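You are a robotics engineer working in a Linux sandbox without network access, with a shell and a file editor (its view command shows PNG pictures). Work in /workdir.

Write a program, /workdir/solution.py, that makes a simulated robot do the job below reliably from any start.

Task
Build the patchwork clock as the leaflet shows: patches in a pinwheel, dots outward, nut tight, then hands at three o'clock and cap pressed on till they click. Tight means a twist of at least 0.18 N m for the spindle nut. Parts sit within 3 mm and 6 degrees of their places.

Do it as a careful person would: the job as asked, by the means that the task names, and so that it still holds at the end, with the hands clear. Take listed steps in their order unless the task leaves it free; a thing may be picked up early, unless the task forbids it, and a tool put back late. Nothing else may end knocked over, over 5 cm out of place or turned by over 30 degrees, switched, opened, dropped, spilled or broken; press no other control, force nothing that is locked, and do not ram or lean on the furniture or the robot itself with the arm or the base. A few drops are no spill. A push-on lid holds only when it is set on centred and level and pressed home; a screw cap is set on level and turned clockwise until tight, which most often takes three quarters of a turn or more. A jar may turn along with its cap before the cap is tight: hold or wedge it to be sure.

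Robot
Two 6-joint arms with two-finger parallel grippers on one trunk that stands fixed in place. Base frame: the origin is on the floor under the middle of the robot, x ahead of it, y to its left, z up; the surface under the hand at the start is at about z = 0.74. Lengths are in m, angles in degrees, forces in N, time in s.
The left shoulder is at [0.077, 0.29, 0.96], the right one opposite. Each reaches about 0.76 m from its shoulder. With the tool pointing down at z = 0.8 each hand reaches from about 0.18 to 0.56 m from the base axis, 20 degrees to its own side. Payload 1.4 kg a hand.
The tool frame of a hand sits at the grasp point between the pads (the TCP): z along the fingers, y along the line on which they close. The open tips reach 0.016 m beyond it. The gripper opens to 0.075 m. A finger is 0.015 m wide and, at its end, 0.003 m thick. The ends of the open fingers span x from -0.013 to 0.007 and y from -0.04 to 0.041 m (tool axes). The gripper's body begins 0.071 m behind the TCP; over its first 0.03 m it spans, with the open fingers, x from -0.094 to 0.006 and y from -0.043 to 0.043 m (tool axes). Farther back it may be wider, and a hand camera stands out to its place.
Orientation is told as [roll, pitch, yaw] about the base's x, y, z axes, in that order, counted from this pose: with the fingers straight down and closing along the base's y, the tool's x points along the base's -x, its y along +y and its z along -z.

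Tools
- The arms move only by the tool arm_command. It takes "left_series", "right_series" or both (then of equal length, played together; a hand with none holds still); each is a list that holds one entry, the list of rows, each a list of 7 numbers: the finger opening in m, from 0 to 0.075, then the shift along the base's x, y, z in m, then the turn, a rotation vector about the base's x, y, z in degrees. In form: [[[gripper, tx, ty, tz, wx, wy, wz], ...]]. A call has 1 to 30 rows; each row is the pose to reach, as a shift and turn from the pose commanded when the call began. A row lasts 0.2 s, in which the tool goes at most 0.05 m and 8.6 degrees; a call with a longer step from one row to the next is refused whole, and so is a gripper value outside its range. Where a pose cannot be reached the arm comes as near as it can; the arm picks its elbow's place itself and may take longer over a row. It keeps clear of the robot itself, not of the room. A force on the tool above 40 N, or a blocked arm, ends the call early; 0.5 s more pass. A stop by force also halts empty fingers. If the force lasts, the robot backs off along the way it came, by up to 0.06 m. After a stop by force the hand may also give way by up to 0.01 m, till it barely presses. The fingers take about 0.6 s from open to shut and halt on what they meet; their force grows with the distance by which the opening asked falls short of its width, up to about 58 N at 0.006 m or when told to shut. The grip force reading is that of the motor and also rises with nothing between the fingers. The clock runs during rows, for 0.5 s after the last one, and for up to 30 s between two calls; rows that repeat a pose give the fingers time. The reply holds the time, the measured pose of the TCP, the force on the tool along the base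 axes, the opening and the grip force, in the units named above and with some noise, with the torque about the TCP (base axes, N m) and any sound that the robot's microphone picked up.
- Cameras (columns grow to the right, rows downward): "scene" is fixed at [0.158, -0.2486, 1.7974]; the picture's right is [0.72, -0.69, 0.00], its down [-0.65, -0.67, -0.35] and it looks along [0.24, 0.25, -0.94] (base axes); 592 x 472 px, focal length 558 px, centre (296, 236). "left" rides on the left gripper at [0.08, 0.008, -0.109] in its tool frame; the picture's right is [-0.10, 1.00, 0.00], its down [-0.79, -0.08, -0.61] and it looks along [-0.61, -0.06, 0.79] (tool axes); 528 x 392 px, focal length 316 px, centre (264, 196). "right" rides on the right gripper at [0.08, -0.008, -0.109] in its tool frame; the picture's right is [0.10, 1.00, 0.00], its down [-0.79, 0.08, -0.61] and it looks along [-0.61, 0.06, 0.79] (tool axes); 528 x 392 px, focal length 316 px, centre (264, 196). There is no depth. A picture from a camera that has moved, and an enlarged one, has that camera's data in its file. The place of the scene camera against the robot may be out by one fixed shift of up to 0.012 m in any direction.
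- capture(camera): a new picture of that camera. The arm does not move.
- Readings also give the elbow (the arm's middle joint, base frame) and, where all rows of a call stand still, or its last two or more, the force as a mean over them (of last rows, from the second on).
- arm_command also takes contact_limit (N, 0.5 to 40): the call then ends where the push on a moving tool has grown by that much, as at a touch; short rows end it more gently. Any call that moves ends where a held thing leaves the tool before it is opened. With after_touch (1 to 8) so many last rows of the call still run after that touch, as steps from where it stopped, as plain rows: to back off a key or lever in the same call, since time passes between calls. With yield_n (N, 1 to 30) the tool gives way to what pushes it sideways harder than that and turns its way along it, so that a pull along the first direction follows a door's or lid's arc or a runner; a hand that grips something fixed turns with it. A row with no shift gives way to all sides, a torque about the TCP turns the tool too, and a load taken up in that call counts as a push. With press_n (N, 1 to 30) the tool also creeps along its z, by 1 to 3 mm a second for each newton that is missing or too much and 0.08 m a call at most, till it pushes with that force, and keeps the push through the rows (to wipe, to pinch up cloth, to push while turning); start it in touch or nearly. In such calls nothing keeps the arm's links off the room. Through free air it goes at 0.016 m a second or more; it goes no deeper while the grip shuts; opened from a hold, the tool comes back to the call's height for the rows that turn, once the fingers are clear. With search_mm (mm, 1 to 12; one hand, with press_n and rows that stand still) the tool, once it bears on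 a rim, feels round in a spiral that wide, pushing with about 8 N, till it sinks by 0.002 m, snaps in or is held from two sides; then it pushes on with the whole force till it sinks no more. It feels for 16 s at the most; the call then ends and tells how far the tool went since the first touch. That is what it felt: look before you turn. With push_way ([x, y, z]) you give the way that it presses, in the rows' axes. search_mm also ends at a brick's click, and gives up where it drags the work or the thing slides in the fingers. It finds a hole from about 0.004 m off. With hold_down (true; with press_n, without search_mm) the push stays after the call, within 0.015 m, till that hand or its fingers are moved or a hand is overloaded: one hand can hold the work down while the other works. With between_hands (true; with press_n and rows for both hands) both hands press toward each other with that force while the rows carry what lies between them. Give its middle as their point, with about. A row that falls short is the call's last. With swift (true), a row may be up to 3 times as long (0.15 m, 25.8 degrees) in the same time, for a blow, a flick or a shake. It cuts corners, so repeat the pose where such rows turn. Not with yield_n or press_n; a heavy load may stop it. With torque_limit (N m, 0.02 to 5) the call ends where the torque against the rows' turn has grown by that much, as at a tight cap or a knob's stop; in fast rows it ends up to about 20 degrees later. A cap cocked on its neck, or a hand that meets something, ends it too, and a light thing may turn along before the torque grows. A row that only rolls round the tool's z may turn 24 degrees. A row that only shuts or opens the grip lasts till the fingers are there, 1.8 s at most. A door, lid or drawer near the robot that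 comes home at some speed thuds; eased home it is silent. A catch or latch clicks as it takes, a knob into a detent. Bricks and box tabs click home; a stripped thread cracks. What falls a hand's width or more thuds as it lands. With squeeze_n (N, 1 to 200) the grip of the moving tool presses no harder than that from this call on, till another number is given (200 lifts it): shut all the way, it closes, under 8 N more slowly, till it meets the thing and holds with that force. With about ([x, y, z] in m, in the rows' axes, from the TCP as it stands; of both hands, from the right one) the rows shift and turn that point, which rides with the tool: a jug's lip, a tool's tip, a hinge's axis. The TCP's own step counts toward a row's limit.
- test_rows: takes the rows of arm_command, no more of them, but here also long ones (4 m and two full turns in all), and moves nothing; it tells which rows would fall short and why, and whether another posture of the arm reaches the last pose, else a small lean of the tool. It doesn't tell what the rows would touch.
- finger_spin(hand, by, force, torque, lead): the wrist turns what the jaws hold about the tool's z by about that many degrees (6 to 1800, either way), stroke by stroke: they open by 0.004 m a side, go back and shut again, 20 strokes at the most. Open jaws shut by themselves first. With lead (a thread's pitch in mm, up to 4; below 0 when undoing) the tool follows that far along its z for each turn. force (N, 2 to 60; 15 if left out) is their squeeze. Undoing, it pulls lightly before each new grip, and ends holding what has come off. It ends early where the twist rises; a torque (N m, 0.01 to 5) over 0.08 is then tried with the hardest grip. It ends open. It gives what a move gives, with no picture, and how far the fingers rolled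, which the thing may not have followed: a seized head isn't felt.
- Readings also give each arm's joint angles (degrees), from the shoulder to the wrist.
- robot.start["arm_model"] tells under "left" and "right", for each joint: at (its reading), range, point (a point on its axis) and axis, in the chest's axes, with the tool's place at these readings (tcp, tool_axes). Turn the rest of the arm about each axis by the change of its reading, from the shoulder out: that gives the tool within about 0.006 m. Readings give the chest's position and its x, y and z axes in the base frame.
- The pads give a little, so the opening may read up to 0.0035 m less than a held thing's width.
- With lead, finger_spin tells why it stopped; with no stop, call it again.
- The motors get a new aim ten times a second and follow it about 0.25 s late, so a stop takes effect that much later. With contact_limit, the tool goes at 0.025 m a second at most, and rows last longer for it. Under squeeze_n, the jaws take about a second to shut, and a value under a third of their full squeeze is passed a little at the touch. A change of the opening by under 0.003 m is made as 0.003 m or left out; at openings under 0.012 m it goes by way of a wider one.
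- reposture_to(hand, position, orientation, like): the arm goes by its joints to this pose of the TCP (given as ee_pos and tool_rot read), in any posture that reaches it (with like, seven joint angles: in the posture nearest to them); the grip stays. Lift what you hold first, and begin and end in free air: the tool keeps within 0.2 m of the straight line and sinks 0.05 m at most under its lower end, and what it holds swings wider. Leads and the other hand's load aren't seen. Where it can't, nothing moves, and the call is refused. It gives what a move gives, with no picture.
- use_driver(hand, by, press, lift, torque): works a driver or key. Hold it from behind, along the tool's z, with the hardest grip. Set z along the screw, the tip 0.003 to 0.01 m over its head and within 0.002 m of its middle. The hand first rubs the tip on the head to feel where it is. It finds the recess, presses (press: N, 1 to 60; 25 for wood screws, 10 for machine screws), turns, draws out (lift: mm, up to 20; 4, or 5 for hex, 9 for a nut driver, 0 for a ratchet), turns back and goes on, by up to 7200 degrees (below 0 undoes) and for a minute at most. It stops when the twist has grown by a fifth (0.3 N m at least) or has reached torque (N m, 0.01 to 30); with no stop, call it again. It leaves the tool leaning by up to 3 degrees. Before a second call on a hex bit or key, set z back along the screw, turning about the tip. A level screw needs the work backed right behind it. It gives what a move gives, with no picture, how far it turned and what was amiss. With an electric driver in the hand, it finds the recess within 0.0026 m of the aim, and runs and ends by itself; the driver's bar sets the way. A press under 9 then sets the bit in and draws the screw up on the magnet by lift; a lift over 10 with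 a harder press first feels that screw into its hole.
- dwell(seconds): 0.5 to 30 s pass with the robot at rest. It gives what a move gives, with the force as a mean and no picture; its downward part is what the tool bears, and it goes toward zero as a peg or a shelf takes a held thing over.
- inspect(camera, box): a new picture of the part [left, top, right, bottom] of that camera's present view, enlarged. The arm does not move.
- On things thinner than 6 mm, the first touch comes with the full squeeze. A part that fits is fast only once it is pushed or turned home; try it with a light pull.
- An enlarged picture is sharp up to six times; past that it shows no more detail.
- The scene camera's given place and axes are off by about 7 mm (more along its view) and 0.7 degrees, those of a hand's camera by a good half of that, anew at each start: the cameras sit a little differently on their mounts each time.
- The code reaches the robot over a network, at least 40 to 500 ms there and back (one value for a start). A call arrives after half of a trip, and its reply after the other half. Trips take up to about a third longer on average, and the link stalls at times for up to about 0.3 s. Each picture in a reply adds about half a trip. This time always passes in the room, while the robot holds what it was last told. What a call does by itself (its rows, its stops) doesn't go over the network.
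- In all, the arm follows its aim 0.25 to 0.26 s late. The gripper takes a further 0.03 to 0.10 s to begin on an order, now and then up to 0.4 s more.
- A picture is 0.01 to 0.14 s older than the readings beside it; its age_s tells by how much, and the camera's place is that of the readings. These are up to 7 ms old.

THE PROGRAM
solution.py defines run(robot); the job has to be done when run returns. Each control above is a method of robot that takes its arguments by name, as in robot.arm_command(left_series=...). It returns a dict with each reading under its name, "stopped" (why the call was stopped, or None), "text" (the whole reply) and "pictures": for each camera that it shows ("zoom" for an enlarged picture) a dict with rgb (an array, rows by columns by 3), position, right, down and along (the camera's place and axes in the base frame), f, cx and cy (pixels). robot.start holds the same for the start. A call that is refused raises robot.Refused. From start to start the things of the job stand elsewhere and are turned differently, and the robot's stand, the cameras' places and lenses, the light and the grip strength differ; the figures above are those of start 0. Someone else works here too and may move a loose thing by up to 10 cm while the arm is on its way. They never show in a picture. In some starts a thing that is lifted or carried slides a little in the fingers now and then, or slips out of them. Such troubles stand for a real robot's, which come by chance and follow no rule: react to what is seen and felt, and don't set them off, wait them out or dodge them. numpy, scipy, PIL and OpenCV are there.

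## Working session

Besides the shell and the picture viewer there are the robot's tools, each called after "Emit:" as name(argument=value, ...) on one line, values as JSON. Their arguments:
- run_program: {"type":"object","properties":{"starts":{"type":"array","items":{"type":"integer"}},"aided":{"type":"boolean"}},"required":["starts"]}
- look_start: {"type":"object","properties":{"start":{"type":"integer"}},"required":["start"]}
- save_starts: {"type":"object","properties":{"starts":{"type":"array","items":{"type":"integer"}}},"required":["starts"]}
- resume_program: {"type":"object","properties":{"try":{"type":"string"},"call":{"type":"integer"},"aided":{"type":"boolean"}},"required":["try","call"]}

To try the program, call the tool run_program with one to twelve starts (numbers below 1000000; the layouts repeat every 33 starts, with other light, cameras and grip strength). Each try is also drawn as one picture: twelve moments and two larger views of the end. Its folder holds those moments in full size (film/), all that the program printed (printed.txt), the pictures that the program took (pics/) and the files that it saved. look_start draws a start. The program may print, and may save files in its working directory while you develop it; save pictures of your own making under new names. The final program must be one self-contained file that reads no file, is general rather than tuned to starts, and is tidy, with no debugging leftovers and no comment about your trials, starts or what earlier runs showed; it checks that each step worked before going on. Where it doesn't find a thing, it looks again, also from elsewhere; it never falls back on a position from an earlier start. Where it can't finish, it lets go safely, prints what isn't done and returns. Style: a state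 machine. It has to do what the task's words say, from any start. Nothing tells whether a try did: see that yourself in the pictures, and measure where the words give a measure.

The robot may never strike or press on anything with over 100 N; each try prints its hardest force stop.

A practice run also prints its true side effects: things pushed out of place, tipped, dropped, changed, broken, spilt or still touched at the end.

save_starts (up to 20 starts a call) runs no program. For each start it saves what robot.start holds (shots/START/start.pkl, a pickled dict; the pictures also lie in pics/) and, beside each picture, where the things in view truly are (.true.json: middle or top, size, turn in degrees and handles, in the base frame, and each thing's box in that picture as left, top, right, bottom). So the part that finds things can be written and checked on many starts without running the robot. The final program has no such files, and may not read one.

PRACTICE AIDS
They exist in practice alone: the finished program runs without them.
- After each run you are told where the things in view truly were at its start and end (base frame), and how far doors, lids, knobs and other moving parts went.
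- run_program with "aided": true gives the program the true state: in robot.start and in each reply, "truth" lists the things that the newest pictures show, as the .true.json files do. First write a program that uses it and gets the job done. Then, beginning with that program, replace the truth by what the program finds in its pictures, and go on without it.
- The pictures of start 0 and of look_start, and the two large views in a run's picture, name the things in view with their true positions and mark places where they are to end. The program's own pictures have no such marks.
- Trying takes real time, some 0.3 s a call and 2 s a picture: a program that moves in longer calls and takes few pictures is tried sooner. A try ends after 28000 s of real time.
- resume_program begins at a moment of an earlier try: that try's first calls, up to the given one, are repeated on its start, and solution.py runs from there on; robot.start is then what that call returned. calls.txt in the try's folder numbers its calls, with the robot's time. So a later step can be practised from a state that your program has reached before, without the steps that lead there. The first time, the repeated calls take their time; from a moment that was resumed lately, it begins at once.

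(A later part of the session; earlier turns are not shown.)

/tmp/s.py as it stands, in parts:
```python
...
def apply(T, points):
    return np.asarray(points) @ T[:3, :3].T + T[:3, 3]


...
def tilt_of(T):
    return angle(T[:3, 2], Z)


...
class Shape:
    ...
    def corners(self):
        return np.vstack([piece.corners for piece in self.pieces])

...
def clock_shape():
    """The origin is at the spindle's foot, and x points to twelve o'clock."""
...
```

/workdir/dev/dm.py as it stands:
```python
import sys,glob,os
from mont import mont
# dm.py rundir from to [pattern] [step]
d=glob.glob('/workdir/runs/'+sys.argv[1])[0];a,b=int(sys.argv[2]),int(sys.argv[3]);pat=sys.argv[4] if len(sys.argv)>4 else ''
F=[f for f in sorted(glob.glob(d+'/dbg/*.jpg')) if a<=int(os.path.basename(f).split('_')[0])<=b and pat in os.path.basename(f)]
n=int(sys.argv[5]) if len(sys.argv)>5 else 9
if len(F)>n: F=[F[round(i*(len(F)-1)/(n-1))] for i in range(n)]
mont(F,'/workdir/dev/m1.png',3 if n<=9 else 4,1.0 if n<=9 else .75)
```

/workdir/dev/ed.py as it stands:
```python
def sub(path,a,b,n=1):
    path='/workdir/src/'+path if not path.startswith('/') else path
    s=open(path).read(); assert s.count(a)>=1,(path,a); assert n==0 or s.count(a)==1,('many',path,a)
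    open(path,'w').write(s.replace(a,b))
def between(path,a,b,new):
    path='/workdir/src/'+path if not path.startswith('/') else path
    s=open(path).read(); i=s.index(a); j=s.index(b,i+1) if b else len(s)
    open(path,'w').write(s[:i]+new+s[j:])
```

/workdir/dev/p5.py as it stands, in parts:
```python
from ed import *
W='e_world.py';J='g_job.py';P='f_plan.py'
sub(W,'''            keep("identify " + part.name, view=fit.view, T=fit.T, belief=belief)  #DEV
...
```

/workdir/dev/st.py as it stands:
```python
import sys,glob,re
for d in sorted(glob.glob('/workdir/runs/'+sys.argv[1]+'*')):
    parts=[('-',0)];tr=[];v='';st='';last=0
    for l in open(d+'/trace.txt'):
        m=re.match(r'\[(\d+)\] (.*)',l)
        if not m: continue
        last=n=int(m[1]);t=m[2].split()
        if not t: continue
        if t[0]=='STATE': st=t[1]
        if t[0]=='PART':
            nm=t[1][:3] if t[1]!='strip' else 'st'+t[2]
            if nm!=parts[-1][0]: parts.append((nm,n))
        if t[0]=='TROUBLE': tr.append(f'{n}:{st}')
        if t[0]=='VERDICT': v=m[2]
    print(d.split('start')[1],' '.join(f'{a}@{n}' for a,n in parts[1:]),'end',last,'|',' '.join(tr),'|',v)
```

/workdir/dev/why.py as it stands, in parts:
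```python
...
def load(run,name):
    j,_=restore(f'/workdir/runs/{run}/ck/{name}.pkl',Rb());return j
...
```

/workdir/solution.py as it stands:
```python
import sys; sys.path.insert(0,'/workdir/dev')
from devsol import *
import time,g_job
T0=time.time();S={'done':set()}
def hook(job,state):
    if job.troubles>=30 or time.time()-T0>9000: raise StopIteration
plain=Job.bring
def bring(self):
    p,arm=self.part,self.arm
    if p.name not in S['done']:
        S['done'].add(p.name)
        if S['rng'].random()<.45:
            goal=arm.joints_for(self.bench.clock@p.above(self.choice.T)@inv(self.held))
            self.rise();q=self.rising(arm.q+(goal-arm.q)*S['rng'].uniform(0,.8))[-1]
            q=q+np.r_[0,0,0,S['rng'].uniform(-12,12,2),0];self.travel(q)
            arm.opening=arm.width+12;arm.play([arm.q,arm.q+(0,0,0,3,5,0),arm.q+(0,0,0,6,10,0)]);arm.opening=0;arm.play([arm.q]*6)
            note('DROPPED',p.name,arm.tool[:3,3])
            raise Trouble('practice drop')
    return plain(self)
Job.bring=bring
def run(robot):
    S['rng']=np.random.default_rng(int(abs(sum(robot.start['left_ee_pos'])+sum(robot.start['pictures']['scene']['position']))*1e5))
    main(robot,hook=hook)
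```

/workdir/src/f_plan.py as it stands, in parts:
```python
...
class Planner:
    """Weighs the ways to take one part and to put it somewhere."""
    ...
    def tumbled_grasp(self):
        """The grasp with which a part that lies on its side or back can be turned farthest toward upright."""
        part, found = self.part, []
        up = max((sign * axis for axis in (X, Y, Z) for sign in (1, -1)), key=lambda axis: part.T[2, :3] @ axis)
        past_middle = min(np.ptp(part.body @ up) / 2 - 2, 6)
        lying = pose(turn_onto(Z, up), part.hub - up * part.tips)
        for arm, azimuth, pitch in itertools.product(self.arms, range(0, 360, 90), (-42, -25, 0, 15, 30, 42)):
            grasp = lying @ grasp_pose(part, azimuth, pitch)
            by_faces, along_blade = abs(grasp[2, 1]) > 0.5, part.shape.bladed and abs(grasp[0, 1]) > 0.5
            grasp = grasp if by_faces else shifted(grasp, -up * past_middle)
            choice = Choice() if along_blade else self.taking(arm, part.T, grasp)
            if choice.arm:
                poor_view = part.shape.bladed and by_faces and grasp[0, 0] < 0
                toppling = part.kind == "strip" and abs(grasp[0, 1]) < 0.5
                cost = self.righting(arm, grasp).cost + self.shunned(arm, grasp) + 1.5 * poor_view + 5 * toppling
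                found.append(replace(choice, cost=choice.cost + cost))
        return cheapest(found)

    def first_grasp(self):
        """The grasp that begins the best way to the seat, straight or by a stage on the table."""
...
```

```bash
cd /workdir && python3 dev/st.py 060 | cut -d'|' -f2 && dev/tr 060_start242 0 5000 'TROUBLE there is no' 100 | head -3; dev/tr 060_start245 0 5000 'DROPPED teal|PART teal|TROUBLE the teal|righting|\] plan |held 0' 150 | awk '/DROPPED teal/{f=1} f' | head -12; cd dev; python3 - <<'E'
from why import *
import os
np.set_printoptions(precision=2,suppress=True)
l=[x for x in open('/workdir/runs/060_start242/trace.txt') if 'TROUBLE there is no' in x]
for x in l[:3]:
    n=int(x[1:x.index(']')]); j=load('060_start242',f'{n:04d}_plan');p=j.part
    T=inv(j.bench.clock)@p.T;print(n,apply(T,p.hub),T[:3,2],tilt_of(T))
print(p.shape.corners.min(0),p.shape.corners.max(0),j.bench.clock_shape.pieces[-1].corners.max(0),j.bench.clock_shape.corners.min(0))
os.system(f'python3 dm.py 060_start242 {n-25} {n} cap 3')
E
```

```text
 336:bring 457:bring 505:pick 752:bring 755:set_down 939:bring 1428:bring 1615:bring 
 278:bring 406:pick 655:bring 773:bring 775:set_down 943:bring 945:set_down 1173:bring 1439:bring 
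 184:bring 368:bring 546:bring 883:bring 1098:bring 1612:bring 1670:slide 1827:bring 1865:plan 1904:plan 1942:plan 1981:plan 2019:plan 2057:plan 2095:plan 2133:plan 2171:plan 2209:plan 2247:plan 
 367:bring 510:bring 601:bring 680:pick 865:bring 1398:bring 
 374:bring 543:bring 739:bring 853:bring 1254:bring 1391:bring 1573:bring 
 184:bring 312:bring 723:bring 725:set_down 992:bring 1289:bring 
[1865] TROUBLE there is no way to take the cap
[1904] TROUBLE there is no way to take the cap
[1942] TROUBLE there is no way to take the cap
[723] DROPPED teal patch [439.25 300.16 852.04]
[725] TROUBLE the teal patch is not in the fingers
[727] PART teal patch 3
[763] PART teal patch 4
[763] plan left 2.47 open 72.10 [0. -2.6 26.58] q [1.44 36.93 103.2 34.28 -22.28 -70.17] pitch 24.00
[779] held 0.90 0.85 [-0.05 -0.17 0.05 0.44 -0.06 -0.54] w 54.80
[785] PART teal patch 5
[785] plan left 2.49 open 72.10 [-0. -2.6 26.58] q [-56.36 38.68 102.92 19.98 -11.97 -29.51] pitch 24.00
[801] held 0.88 0.86 [-0.04 -0.33 -0.09 1.26 -0.1 -0.4] w 54.80
[807] PART teal patch 6
[807] plan left 2.49 open 72.10 [0. -2.6 26.58] q [-56.35 38.73 102.81 20.07 -12.04 -29.68] pitch 24.00
[819] held 0.89 0.85 [-0.07 0.01 0.05 0. -0.14 0.03] w 54.80
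1865 [ 18.24 -87.11 -17.78] [ 0.09  0.06 -0.99] 173.68761543141176
1904 [ 19.27 -86.43 -19.23] [ 0.09  0.06 -0.99] 173.7153663245388
1942 [ 19.3  -86.51 -19.06] [ 0.09  0.06 -0.99] 173.68527123941539
[-6.9 -6.9  0. ] [ 6.9   6.9  10.05] [82.1 82.1  4.5] [-82.1 -82.1 -12. ]
```

View /workdir/dev/m1.png

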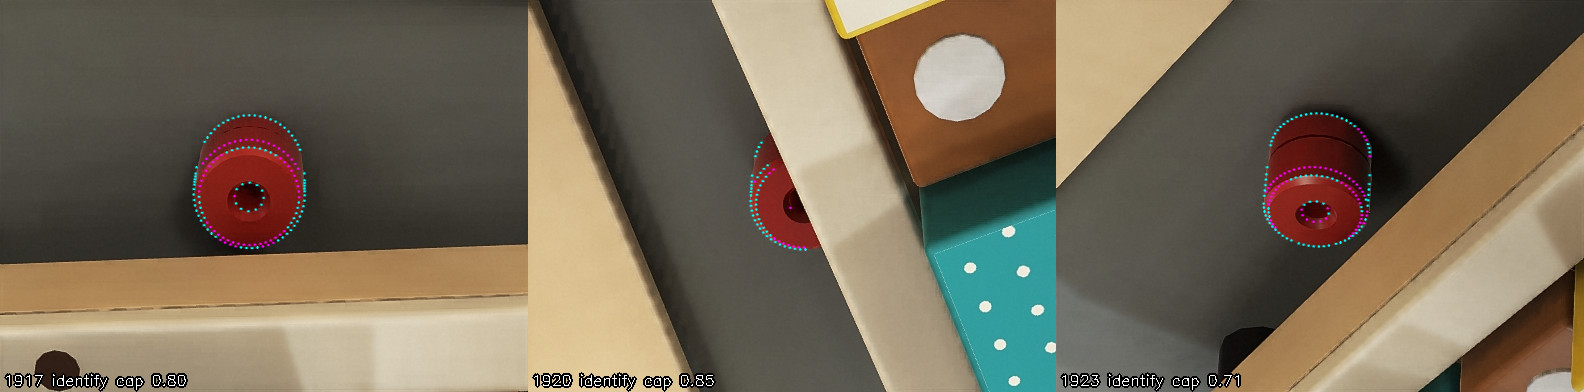

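```bash
cd /workdir/dev; python3 - <<'E'
from ed import *
sub('f_plan.py','''        for arm, azimuth, pitch in itertools.product(self.arms, range(0, 360, 90), (-42, -25, 0, 15, 30, 42)):
''','''        azimuths = range(0, 360, 15 if up[2] and not part.symmetry else 90)
        for arm, azimuth, pitch in itertools.product(self.arms, azimuths, (-42, -25, 0, 15, 30, 42)):
''')
E
python3 - <<'E'
from why import *
import time
np.set_printoptions(precision=2,suppress=True)
for n in (1865,1904):
    j=load('060_start242',f'{n:04d}_plan');p=j.part;t=time.time()
    c=Planner(j.bench,j.arms,p).first_grasp();print(c.cost,c.arm and c.arm.name,c.opening,None if c.T is None else (inv(j.bench.clock)@p.T@c.T)[:3],time.time()-t)
E
cd ..; dev/rs 060_start242 1865_plan 450; dev/tr 060_start245 763 992 'PART|staging|righting|seating|\] plan |set down' 150 | head -30
```

```text
19.830240734479034 left 20.208351271957948 [[ -0.81  -0.02   0.58  13.4 ]
 [ -0.     1.     0.04 -87.78]
 [ -0.58   0.03  -0.81  -0.25]] 1.3930444717407227
20.21530652518863 left 19.960840895868945 [[ -0.82  -0.03   0.58  14.45]
 [  0.01   1.     0.06 -87.41]
 [ -0.58   0.05  -0.81  -1.71]] 1.1754376888275146
[763] PART teal patch 4
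[763] plan left 2.47 open 72.10 [0. -2.6 26.58] q [1.44 36.93 103.2 34.28 -22.28 -70.17] pitch 24.00
[779] seating none
[779] staging left 2.50 open 72.62 [280. -80. 746.]
[783] set down [-1.42 1.73 0.86 0.52 0.35 0.1] [0.1 -1.3 5.7]
[785] PART teal patch 5
[785] plan left 2.49 open 72.10 [-0. -2.6 26.58] q [-56.36 38.68 102.92 19.98 -11.97 -29.51] pitch 24.00
[801] seating none
[801] staging left 2.50 open 72.62 [280. -80. 746.]
[805] set down [-1.24 1.56 0.89 0.38 0.25 -0.06] [0.4 1.3 4.3]
[807] PART teal patch 6
[807] plan left 2.49 open 72.10 [0. -2.6 26.58] q [-56.35 38.73 102.81 20.07 -12.04 -29.68] pitch 24.00
[819] seating left 2.37 open 72.13 [40.5 -40.5 0.]
[857] PART yellow patch 1
[857] plan left 0.37 open 72.10 [0. -1.03 26.31] q [-14. 52.27 74.46 47.48 9.41 47.88] pitch 12.00
[875] seating left 0.26 open 72.18 [-40.5 -40.5 0.]
[914] PART blue patch 1
[914] plan left 0.51 open 72.10 [0. 1.03 26.31] q [6.31 60.2 59.24 54.09 8.75 43.36] pitch 12.00
[928] seating left 0.24 open 72.31 [-40.5 40.5 0.]
[956] PART nut 1
[968] PART nut 2
[968] plan right 1.04 open 41.46 [1.74 -0.47 19.04] q [16.02 37.65 104.35 22.09 -13.56 -49.62] pitch 18.00
[987] seating right 0.89 open 41.51 [0. 0. 18.]
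```

```bash
cd /workdir && ls && ls src dev && wc -l src/* && head -50 solution.py && tail -30 solution.py
```

```text
dev
pics
runs
shots
solution.py
src
src_c7
src_c8
src_c9
src_ctx10a.tgz
src_ctx11a.tgz
src_ctx11b.tgz
src_ctx12a.tgz
src_ctx12b.tgz
src_ctx12c.tgz
start0
dev:
__pycache__
aimoff.py
base.py
build.py
cal.py
cal2.py
cal3.py
capv.py
cpl.py
devsol.py
dm.py
dv.py
ed.py
k1.pkl
k1.py
k2.py
k3.pkl
k3.py
k4.py
k5.py
k6.py
k7.py
m1.png
m2.png
m3.png
mont.py
mv.py
nutx.py
o1.txt
o2.txt
pick.py
picof.py
plot.py
rng.py
rs
s1.py
show.py
show2.py
sol_055.py
spv.py
src_028
st.py
stub_drop.py
stub_full.py
stub_res.py
t1.py
t10.py
t11.py
t12.py
t13.py
t2.py
t3.py
t4.py
t5.py
t6.py
t7.py
t8.py
t9.py
tr
trace.txt
tum.py
v1.py
v2.py
vis.py
why.py
why2.py

src:
__pycache__
a_geometry.py
b_shapes.py
c_vision.py
d_arm.py
e_world.py
f_plan.py
g_job.py
trace_dev.py
      0 src/__pycache__
    159 src/a_geometry.py
    250 src/b_shapes.py
    421 src/c_vision.py
    322 src/d_arm.py
    377 src/e_world.py
    335 src/f_plan.py
    753 src/g_job.py
     81 src/trace_dev.py
   2698 totalwc: src/__pycache__: Is a directory
```

```bash
cd /workdir && wc solution.py; tail -40 solution.py; cat dev/rs; cat dev/build.py
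```

```text
  8  23 343 solution.py
import sys; sys.path.insert(0,'/workdir/dev')
from devsol import *
def run(robot):
    S={}
    def hook(job,state):
        S.setdefault('p',job.part);S.setdefault('c',TR['calls'])
        if S['p'].seat is not None or TR['calls']>S['c']+450: raise StopIteration
    main(robot,resume='/workdir/runs/060_start242/ck/1865_plan.pkl',hook=hook)
#!/bin/bash
# rs RUN CKNAME [maxcalls]
sed "s#@CK@#$1/ck/$2#; s#@N@#${3:-350}#" /workdir/dev/stub_res.py > /workdir/solution.py
import re,sys
out=[]
for n in 'a_geometry b_shapes c_vision d_arm e_world f_plan g_job'.split():
    out.append('\n'.join(l for l in open(f'/workdir/src/{n}.py').read().split('\n') if not l.rstrip().endswith('#DEV')).strip('\n'))
s='\n\n\n'.join(out)+'\n'
open(sys.argv[1] if len(sys.argv)>1 else '/workdir/solution.py','w').write(s)
compile(s,'s','exec')
for i,l in enumerate(s.split('\n')):
    if len(l)>120: print('long',i+1,l)
print(len(s.split('\n')),'lines')
```

Emit:
resume_program(try="060_start242", call=1865, aided=true)

```text
start 242: the program ran to its end; ended at 2602 s after 178 calls; force stops 0; side effects: none; picture: runs/061_start242/film.png
truly, at the start (base frame, m): clock board middle [0.46, 0.047, 0.782], turned -87.0 degrees; clock patch middle [0.378, 0.197, 0.758], turned 148.0 degrees; clock patch middle [0.369, 0.346, 0.758], turned -76.0 degrees; clock patch middle [0.522, 0.19, 0.758], turned 20.0 degrees; clock patch middle [0.539, 0.28, 0.758], turned 76.0 degrees; hour strip middle [0.432, -0.248, 0.753], turned -161.0 degrees; hour strip middle [0.587, -0.107, 0.753], turned -153.0 degrees; hour strip middle [0.492, -0.114, 0.753], turned 14.0 degrees; hour strip middle [0.55, -0.264, 0.753], turned -90.0 degrees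; centre square middle [0.429, -0.114, 0.755], turned 175.0 degrees; spindle nut middle [0.46, -0.18, 0.75], turned 180.0 degrees; hour hand middle [0.385, -0.114, 0.757], turned -90.0 degrees; minute hand middle [0.243, -0.215, 0.744], turned -132.0 degrees; spindle cap middle [0.478, -0.239, 0.752], turned 16.0 degrees; patch board middle [0.444, 0.264, 0.743], turned -99.0 degrees; clock parts board middle [0.48, -0.18, 0.746], turned -90.0 degrees
truly, at the end (base frame, m): clock board middle [0.459, 0.045, 0.782], turned -86.0 degrees; clock patch middle [0.485, 0.087, 0.776], turned -86.0 degrees; clock patch middle [0.49, 0.006, 0.776], turned -176.0 degrees; clock patch middle [0.409, 0.001, 0.776], turned 94.0 degrees; clock patch middle [0.404, 0.081, 0.776], turned 4.0 degrees; hour strip middle [0.488, 0.047, 0.771], turned -86.0 degrees; hour strip middle [0.449, 0.004, 0.771], turned -176.0 degrees; hour strip middle [0.407, 0.041, 0.771], turned 94.0 degrees; hour strip middle [0.445, 0.084, 0.771], turned 3.0 degrees; centre square middle [0.447, 0.044, 0.779], turned -87.0 degrees; spindle nut middle [0.447, 0.044, 0.792], turned -161.0 degrees; hour hand middle [0.448, 0.025, 0.803], turned -86.0 degrees; minute hand middle [0.477, 0.046, 0.813], turned -86.0 degrees; spindle cap middle [0.447, 0.044, 0.825], turned -120.0 degrees; patch board middle [0.444, 0.264, 0.743], turned -99.0 degrees; clock parts board middle [0.48, -0.18, 0.746], turned -90.0 degrees
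```

```bash
cd /workdir && tar czf src_ctx13a.tgz src dev/*.py && python3 dev/build.py && grep -n -i -E "DEV|trace|truth|pickle|open\(|imwrite|start [0-9]|run [0-9]|TODO" solution.py; python3 -m pyflakes solution.py 2>&1 | head; sed -n 1,420p solution.py
```

```text
2564 lines
52:    sine, cosine = norm(v), (np.trace(R) - 1) / 2
python3.13: No module named pyflakes
"""Builds the patchwork clock with two soft arms, guided by their hand cameras.

Lengths are in millimetres and angles in degrees; metres appear only in the calls to the robot.
A pose is a 4 x 4 matrix.
"""
import copy
import itertools
import math
from dataclasses import dataclass, replace
from functools import cached_property

import cv2
import numpy as np
from scipy.optimize import least_squares
from scipy.spatial import ConvexHull, cKDTree

cv2.setNumThreads(1)

# ---------------------------------------------------------------- geometry

X, Y, Z = np.eye(3)
DOWN = np.diag([-1.0, 1.0, -1.0])
DEG = math.pi / 180
norm = np.linalg.norm


def unit(v):
    return v / np.maximum(norm(v, axis=-1, keepdims=True), 1e-12)


def rx(a):
    c, s = math.cos(a * DEG), math.sin(a * DEG)
    return np.array([[1, 0, 0], [0, c, -s], [0, s, c]])


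def ry(a):
    c, s = math.cos(a * DEG), math.sin(a * DEG)
    return np.array([[c, 0, s], [0, 1, 0], [-s, 0, c]])


def rz(a):
    c, s = math.cos(a * DEG), math.sin(a * DEG)
    return np.array([[c, -s, 0], [s, c, 0], [0, 0, 1]])


def turn(vector):
    return cv2.Rodrigues(np.asarray(vector, float) * DEG)[0]


def turn_vector(R):
    v = np.array([R[2, 1] - R[1, 2], R[0, 2] - R[2, 0], R[1, 0] - R[0, 1]]) / 2
    sine, cosine = norm(v), (np.trace(R) - 1) / 2
    if cosine < -0.99:
        return cv2.Rodrigues(np.ascontiguousarray(R))[0].ravel() / DEG
    return v * (math.atan2(sine, cosine) / max(sine, 1e-12) / DEG)


def turn_onto(a, b):
    """The shortest turn that takes direction a to direction b."""
    return turn(unit(np.cross(a, b) + 1e-11 * X) * angle(a, b))


def angle(a, b):
    return math.atan2(norm(np.cross(a, b)), np.dot(a, b)) / DEG


def wrap(a, period=360):
    return (a + period / 2) % period - period / 2


def pose(R=np.eye(3), p=(0, 0, 0)):
    T = np.eye(4)
    T[:3, :3], T[:3, 3] = R, p
    return T


def inv(T):
    return pose(T[:3, :3].T, -T[:3, :3].T @ T[:3, 3])


def apply(T, points):
    return np.asarray(points) @ T[:3, :3].T + T[:3, 3]


def shifted(T, shift):
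    return pose(T[:3, :3], T[:3, 3] + shift)


def stepped(T, step):
    """T shifted by step[:3] and turned about its own origin by step[3:]."""
    return pose(turn(step[3:]) @ T[:3, :3], T[:3, 3] + step[:3])


def step_between(A, B):
    return np.r_[B[:3, 3] - A[:3, 3], turn_vector(B[:3, :3] @ A[:3, :3].T)]


def tilt_of(T):
    return angle(T[:3, 2], Z)


def yaw_of(T):
    return math.atan2(T[1, 0] - T[0, 1], T[0, 0] + T[1, 1]) / DEG


def levelled(T):
    return pose(rz(yaw_of(T)), T[:3, 3])


def rectangle(half_x, half_y, x=0.0, y=0.0):
    return np.array([(1, 1), (-1, 1), (-1, -1), (1, -1)]) * (half_x, half_y) + (x, y)


def circle(radius, count=20, x=0.0, y=0.0):
    a = (np.arange(count) + 0.5) * 2 * math.pi / count
    return np.c_[np.cos(a), np.sin(a)] * radius + (x, y)


def at_height(outline, z):
    return np.c_[outline, np.full(len(outline), float(z))]


class Hull:
    """A convex body."""

    def __init__(self, corners, planes=None, black=False):
        self.corners, self.black = np.asarray(corners, float), black
        if planes is None:
            planes = np.unique(ConvexHull(self.corners).equations.round(5), axis=0)
        self.planes = planes

    @classmethod
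    def prism(cls, outline, bottom, top, black=False):
        return cls(np.r_[at_height(outline, bottom), at_height(outline, top)], black=black)

    def moved(self, T):
        return Hull(apply(T, self.corners), self.planes @ inv(T), self.black)

    def distance(self, points):
        """A lower bound of each point's distance, negative inside."""
        return (points @ self.planes[:, :3].T + self.planes[:, 3]).max(-1)

    def entry(self, rays, margin=0.0):
        """How far from the origin each unit ray enters the body; infinite for a miss."""
        slope = rays @ self.planes[:, :3].T
        reach = (margin - self.planes[:, 3]) / np.where(np.abs(slope) < 1e-9, 1e-9, slope)
        enter = np.where(slope < 0, reach, 0).max(1)
        leave = np.where(slope >= 0, reach, np.inf).min(1)
        return np.where(enter < leave, enter, np.inf)


def first_hit(hulls, rays, margin=0.0):
    hit = np.full(len(rays), np.inf)
    for hull in hulls:
        hit = np.minimum(hit, hull.entry(rays, margin))
    return hit


# ---------------------------------------------------------------- what the things look like

OUTLINE, CREASE, LIGHT_INSIDE, DARK_INSIDE = range(4)
BODY, LIGHT, OTHER = 1, 2, 3
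TABLE = 740.0
CLOCK_FLOOR = TABLE + 30
PITCH = 40.5
TENON = 6.0
FACE_TOP = 18.0
SPINDLE_TOP = 55.0
THREAD_LEAD = 1.5
SPINDLE_STEPS = [(SPINDLE_TOP, 1.6), (49.0, 2.6), (39.0, 3.6), (28.5, 5.0)]  # top and radius of each step
RIM_DOTS = np.array([rz(90 * quarter) @ (76, 43.88 * side, 4.45) for quarter in range(4) for side in (-1, 1)])


class Shape:
    """A rigid thing: convex pieces, marks on its faces and points along its edges."""

    def __init__(self, colour, spacing=2.0, roughness=0.05, bladed=False):
        self.colour = self.edge_colour = colour
        self.spacing, self.roughness, self.bladed = spacing, roughness, bladed
        self.pieces, self.labels, self.marks, self.drums = [], [], [], []
        self.edges = np.zeros((0, 16))
        self.solids = self.pieces
        self.outline_symmetry, self.blind_hole = 360, False
        self.faces = []  # the normal of each printed face, points on it, and which of them are light

    @cached_property
    def corners(self):
        return np.vstack([piece.corners for piece in self.pieces])

    @cached_property
    def middle(self):
        return (self.corners.min(0) + self.corners.max(0)) / 2

    @cached_property
    def span(self):
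        return norm(np.ptp(self.corners, axis=0))

    @cached_property
    def skin(self):
        """Points spread over the surface."""
        points = []
        for piece in self.solids:
            low, high = piece.corners.reshape(2, -1, 3)
            for ring in np.linspace(low, high, int(norm(high[0] - low[0]) / 7) + 2):
                for a, b in zip(ring, np.roll(ring, -1, 0)):
                    points += list(np.linspace(a, b, int(norm(b - a) / 4) + 2)[1:])
        return np.array(points)

    def hulls(self, T):
        return [piece.moved(T) for piece in self.solids]

    def _add(self, points, tangent, normal_a, normal_b, rounding, kind, weight):
        vectors = np.broadcast_arrays(points, tangent, normal_a, normal_b)
        numbers = np.tile([rounding, kind, weight, len(self.pieces) - 1], (len(points), 1))
        self.edges = np.vstack([self.edges, np.hstack([*vectors, numbers])])

    def line(self, a, b, *rest):
        count = max(1, int(norm(b - a) / self.spacing))
        share = (np.arange(count)[:, None] + 1) / (count + 1)
        self._add(a + (b - a) * share, unit(b - a), *rest)

    def bulk(self, outline, bottom, top, label=OTHER):
        self.pieces.append(Hull.prism(outline, bottom, top, self.colour == "black"))
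        self.labels.append(label)
        return self

    def block(self, outline, bottom, top, rounding, foot_weight=1.0):
        """An upright convex prism with rounded edges; the outline runs anticlockwise."""
        self.bulk(outline, bottom, top, BODY)
        corners = at_height(outline, 0)
        out = np.cross(unit(np.roll(corners, -1, 0) - corners), Z)
        before = np.roll(out, 1, 0)
        corners -= rounding * (out + before) / (1 + (out * before).sum(1))[:, None]
        low, high = Z * (bottom + rounding), Z * (top - rounding)
        for a, b, side, last in zip(corners, np.roll(corners, -1, 0), out, before):
            self.line(a + high, b + high, side, Z, rounding, OUTLINE, 1)
            self.line(a + low, b + low, side, -Z, rounding, OUTLINE, foot_weight)
            if top - bottom > 2 * self.spacing:
                self.line(a + low, a + high, side, last, rounding, OUTLINE, foot_weight)
        return self

    def rim(self, radius, z, slope_a, slope_b):
        """A circular edge between two faces whose normals rise by the two slopes."""
        out = at_height(circle(1, int(2 * math.pi * radius / self.spacing)), 0)
        a, b = (out * math.cos(s * DEG) + Z * math.sin(s * DEG) for s in (slope_a, slope_b))
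        self._add(out * radius + Z * z, np.cross(Z, out), a, b, 0, OUTLINE, 1)
        return self

    def drum(self, radius, bottom, top, *rims):
        """An upright cylinder whose edges are given by rims."""
        self.bulk(circle(radius), bottom, top, BODY)
        self.drums.append((radius, bottom + 0.7, top - 0.7, len(self.pieces) - 1))
        for rim in rims:
            self.rim(*rim)
        return self

    def ring(self, radius, top):
        """A cylinder with chamfered edges."""
        return self.drum(radius, 0, top, (radius - 0.7, 0, -45, -90), (radius, 0.7, 0, -45),
                         (radius, top - 0.7, 0, 45), (radius - 0.7, top, 45, 90))

    def bore(self, radius, top, weight):
        """A hole whose wall has the colour of the faces."""
        outline = circle(radius, 24)[::-1]
        return self.mark(outline, top, CREASE, weight).mark(outline, 0, CREASE, weight, -1)

    def mark(self, outline, z, kind, weight=1.0, facing=1):
        """A print or an opening on a level face; the outline runs anticlockwise."""
        corners = at_height(outline, z)
        for a, b in zip(corners, np.roll(corners, -1, 0)):
            self.line(a, b, np.cross(unit(b - a), Z), Z * facing, 0, kind, weight)
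        self.marks.append((corners, Z * facing, LIGHT if kind == LIGHT_INSIDE else OTHER))
        return self

    def light_print(self, outline, z, outline_symmetry):
        """A print on the top face, which alone tells the shape from itself turned by an angle."""
        across = [np.arange(2.5 - half, half - 2, 1.7) for half in self.corners.max(0)[:2]]
        grid = np.array(list(itertools.product(*across)))
        printed = Hull.prism(outline, -1, 1).distance(at_height(grid, 0)) < 0
        tenon = self.pieces[0].distance(at_height(grid, -1)) < 0
        self.faces = [(Z, at_height(grid, z), printed), (-Z, np.c_[grid, -TENON * tenon], tenon)]
        self.outline_symmetry = outline_symmetry
        return self.mark(outline, z, LIGHT_INSIDE)

    def edge_on(self, T):
        """Whether a camera at the origin sees the shape's level faces as mere lines."""
        return abs(unit(T[:3, 3]) @ T[:3, 2]) < 0.2

    def visible_edges(self, T):
        """Points, tangents, outward directions, kinds, weights and glossiness, for a camera at the origin."""
        eye = inv(T)[:3, 3]
        point, tangent, a, b = (self.edges[:, i:i + 3] for i in range(0, 12, 3))
        rounding, kind, weight, owner = self.edges[:, 12:].T
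        sight = unit(eye - point)
        front_a, front_b = (a * sight).sum(1), (b * sight).sum(1)
        solid = kind == OUTLINE
        crease = solid & (np.minimum(front_a, front_b) > 0.15)
        keep = np.where(solid, crease | (front_a * front_b < 0), front_b > 0.15)
        across = unit(np.cross(tangent, sight))
        across *= np.sign((across * (a + b)).sum(1))[:, None]
        point = point + np.where(crease[:, None], unit(a + b), across) * rounding[:, None]
        glossy = (kind <= CREASE) & (front_b > 0) & (b[:, 2] != 0)
        rows = [np.c_[point, tangent, np.where((solid & ~crease)[:, None], across, a), np.where(crease, CREASE, kind),
                      np.where(crease, 0.4, 1) * weight, owner, glossy][keep]]
        flank_weight = 6 if self.bladed and self.edge_on(T) else 1
        for radius, bottom, top, piece in self.drums:
            if norm(eye[:2]) > 1.5 * radius:
                for side in (-1, 1):
                    out = rz(side * math.acos(radius / norm(eye[:2])) / DEG) @ unit(eye * (1, 1, 0))
                    rows.append([[*(out * radius + Z * z), *Z, *out, OUTLINE, flank_weight, piece, 0]
                                 for z in np.linspace(bottom, top, 7)[1:-1]])
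        rows = np.vstack(rows)
        point = apply(T, rows[:, :3])
        keep = rows[:, 10] > 0
        if len(self.pieces) > 1:
            rays, distance = unit(point), norm(point, axis=1)
            for i, piece in enumerate(self.pieces):
                hit = np.where(rows[:, 11] == i, np.inf, piece.moved(T).entry(rays, 0.2))
                keep &= hit > distance
                if self.labels[i] == BODY:
                    keep &= np.isinf(hit) | (rows[:, 9] != OUTLINE)
        rows, R = rows[keep], T[:3, :3]
        return point[keep], rows[:, 3:6] @ R.T, rows[:, 6:9] @ R.T, rows[:, 9], rows[:, 10], rows[:, 12]


def patch_shape(colour):
    """The cream half lies on the side of +y and -x."""
    shape = Shape(colour, 2.5).bulk(rectangle(14.5, 14.5), -TENON, 0).block(rectangle(28.05, 28.05), 0, 18, 1.1)
    return shape.light_print(rectangle(27, 27)[:3], 18.25, 90)


def strip_shape():
    """The dot lies toward +x."""
    shape = Shape("brown").bulk(rectangle(14.5, 5.5), -TENON, 0).block(rectangle(28, 11.3), 0, 8.1, 1.2)
    return shape.light_print(circle(5.05, 20, 19), 8.5, 180)


def square_shape():
    shape = Shape("green", 1.3).block(rectangle(11.3, 11.3), 0, 18, 0.8)
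    return shape.mark(circle(5.65), 18, DARK_INSIDE, 0.6).mark(circle(5.65), 0, DARK_INSIDE, 0.6, -1)


def nut_shape():
    return Shape("brass", 1.0, 0.2).ring(12.8, 9).bore(5.53, 9, 1.5)


def cap_shape():
    shape = Shape("red", 0.7).drum(6.8, 7, 10.05, (6.8, 7, 0, 1), (6.8, 10.05, 0, 62))
    shape.edge_colour, shape.blind_hole = "glossy red", True
    return shape.ring(6.99, 7).mark(circle(1.9, 12), 0, DARK_INSIDE, 1, -1)


def hand_shape(radius, hole, widest, width, tip):
    """The blade leaves the foot of the hub toward +x."""
    blade = [(radius - 2, 2.9), (radius - 2, -2.9), (widest, -width), (tip, 0), (widest, width)]
    return Shape("black", 1.0, bladed=True).block(np.array(blade), 0.16, 1.88, 0).ring(radius, 9).bore(hole, 9, 0.8)


def clock_shape():
    """The origin is at the spindle's foot, and x points to twelve o'clock."""
    shape = Shape("wood", 5.0).bulk(rectangle(12, 15, 94), -12, -6)
    shape.bulk(circle(5, 8), 0, 28.5).bulk(circle(3.2, 8), 28.5, SPINDLE_TOP)
    shape.solids = shape.pieces + [Hull.prism(rectangle(82, 82), -12, -0.6)]
    shape.block(rectangle(82.1, 82.1), -12, 4.5, 0.8, 0.3)
    for quarter in range(4):
        R = rz(90 * quarter)[:2, :2].T
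        shape.solids.append(Hull.prism(rectangle(6, 82, 76) @ R, 0, 4.5))
        shape.mark(rectangle(15.25, 15.25, PITCH, PITCH) @ R, 0, DARK_INSIDE, 0.8)
        shape.mark(rectangle(15.25, 6.2, PITCH) @ R, 0, DARK_INSIDE, 0.8)
    shape.mark(rectangle(70, 70), 4.5, DARK_INSIDE, 0.3)
    for x, y, z in RIM_DOTS:
        shape.mark(circle(2.45, 10, x, y), z, DARK_INSIDE, 2)
    return shape


def fingers_shape(opening):
    """The outlines of the fingers that their own camera sees, in the tool's frame."""
    shape = Shape("black", 0.8)
    lines = [((6.5, 2.66, 14), (6.5, 7.41, -12.55), Y, 1), ((6.5, 7.41, -12.55), (6.5, 16.77, -35), Y, 0.5),
             ((-7.38, 0, 14), (-37.73, 0, -30), -Y, 0.3), ((5.5, 0, 15.8), (5.5, 2.45, 15.8), X, 8)]
    for mirror, (a, b, out, weight) in itertools.product([(1, 1, 1), (1, -1, 1)], lines):
        shape.line((a + Y * opening / 2) * mirror, (b + Y * opening / 2) * mirror, out * mirror, X, 0,
                   DARK_INSIDE, weight)
    return shape


# Height along the tool's z, rear edge along its x and thickness, for sections through a finger.
FINGER_SECTIONS = [(15.8, -5, 2.7), (-12.5, -28, 7.8), (-30, -45, 15.5), (-42, -63, 23), (-48, -88, 36),
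                   (-71, -90, 41)]
FINGER_FRONT = 6.5


def finger_hulls(side):
    rings = [[(x, side * y, z) for x in (rear, FINGER_FRONT) for y in (0, thick)]
             for z, rear, thick in FINGER_SECTIONS]
    return [Hull(a + b, black=True) for a, b in zip(rings, rings[1:])]


FINGERS = {side: finger_hulls(side) for side in (-1, 1)}
PALM = Hull.prism(rectangle(50, 48, -44), -90, -57, black=True)


def gripper_hulls(opening, T=np.eye(4)):
    return [PALM.moved(T)] + [hull.moved(T @ pose(p=Y * side * opening / 2))
                              for side in (-1, 1) for hull in FINGERS[side]]


# ---------------------------------------------------------------- seeing

# Range of hue, weights of log red, green and blue that give the strength, and its least value.
COLOURS = {
    "red": ((-25, 10), (1, -1, 0), 0.45),
    "glossy red": ((-25, 30), (1, -1, 0), 0.3),
    "brown": ((8, 31), (2, -2, 0), 0.5),
    "brass": ((22, 60), (0.4, 0.4, -0.8), 0.5),
    "yellow": ((38, 64), (0, 1, -1), 0.5),
    "green": ((95, 157), (-1, 1, 0), 0.25),
    "teal": ((158, 200), (-1, 1, 0), 0.35),
    "blue": ((205, 245), (-1, 0, 1), 0.45),
}
```

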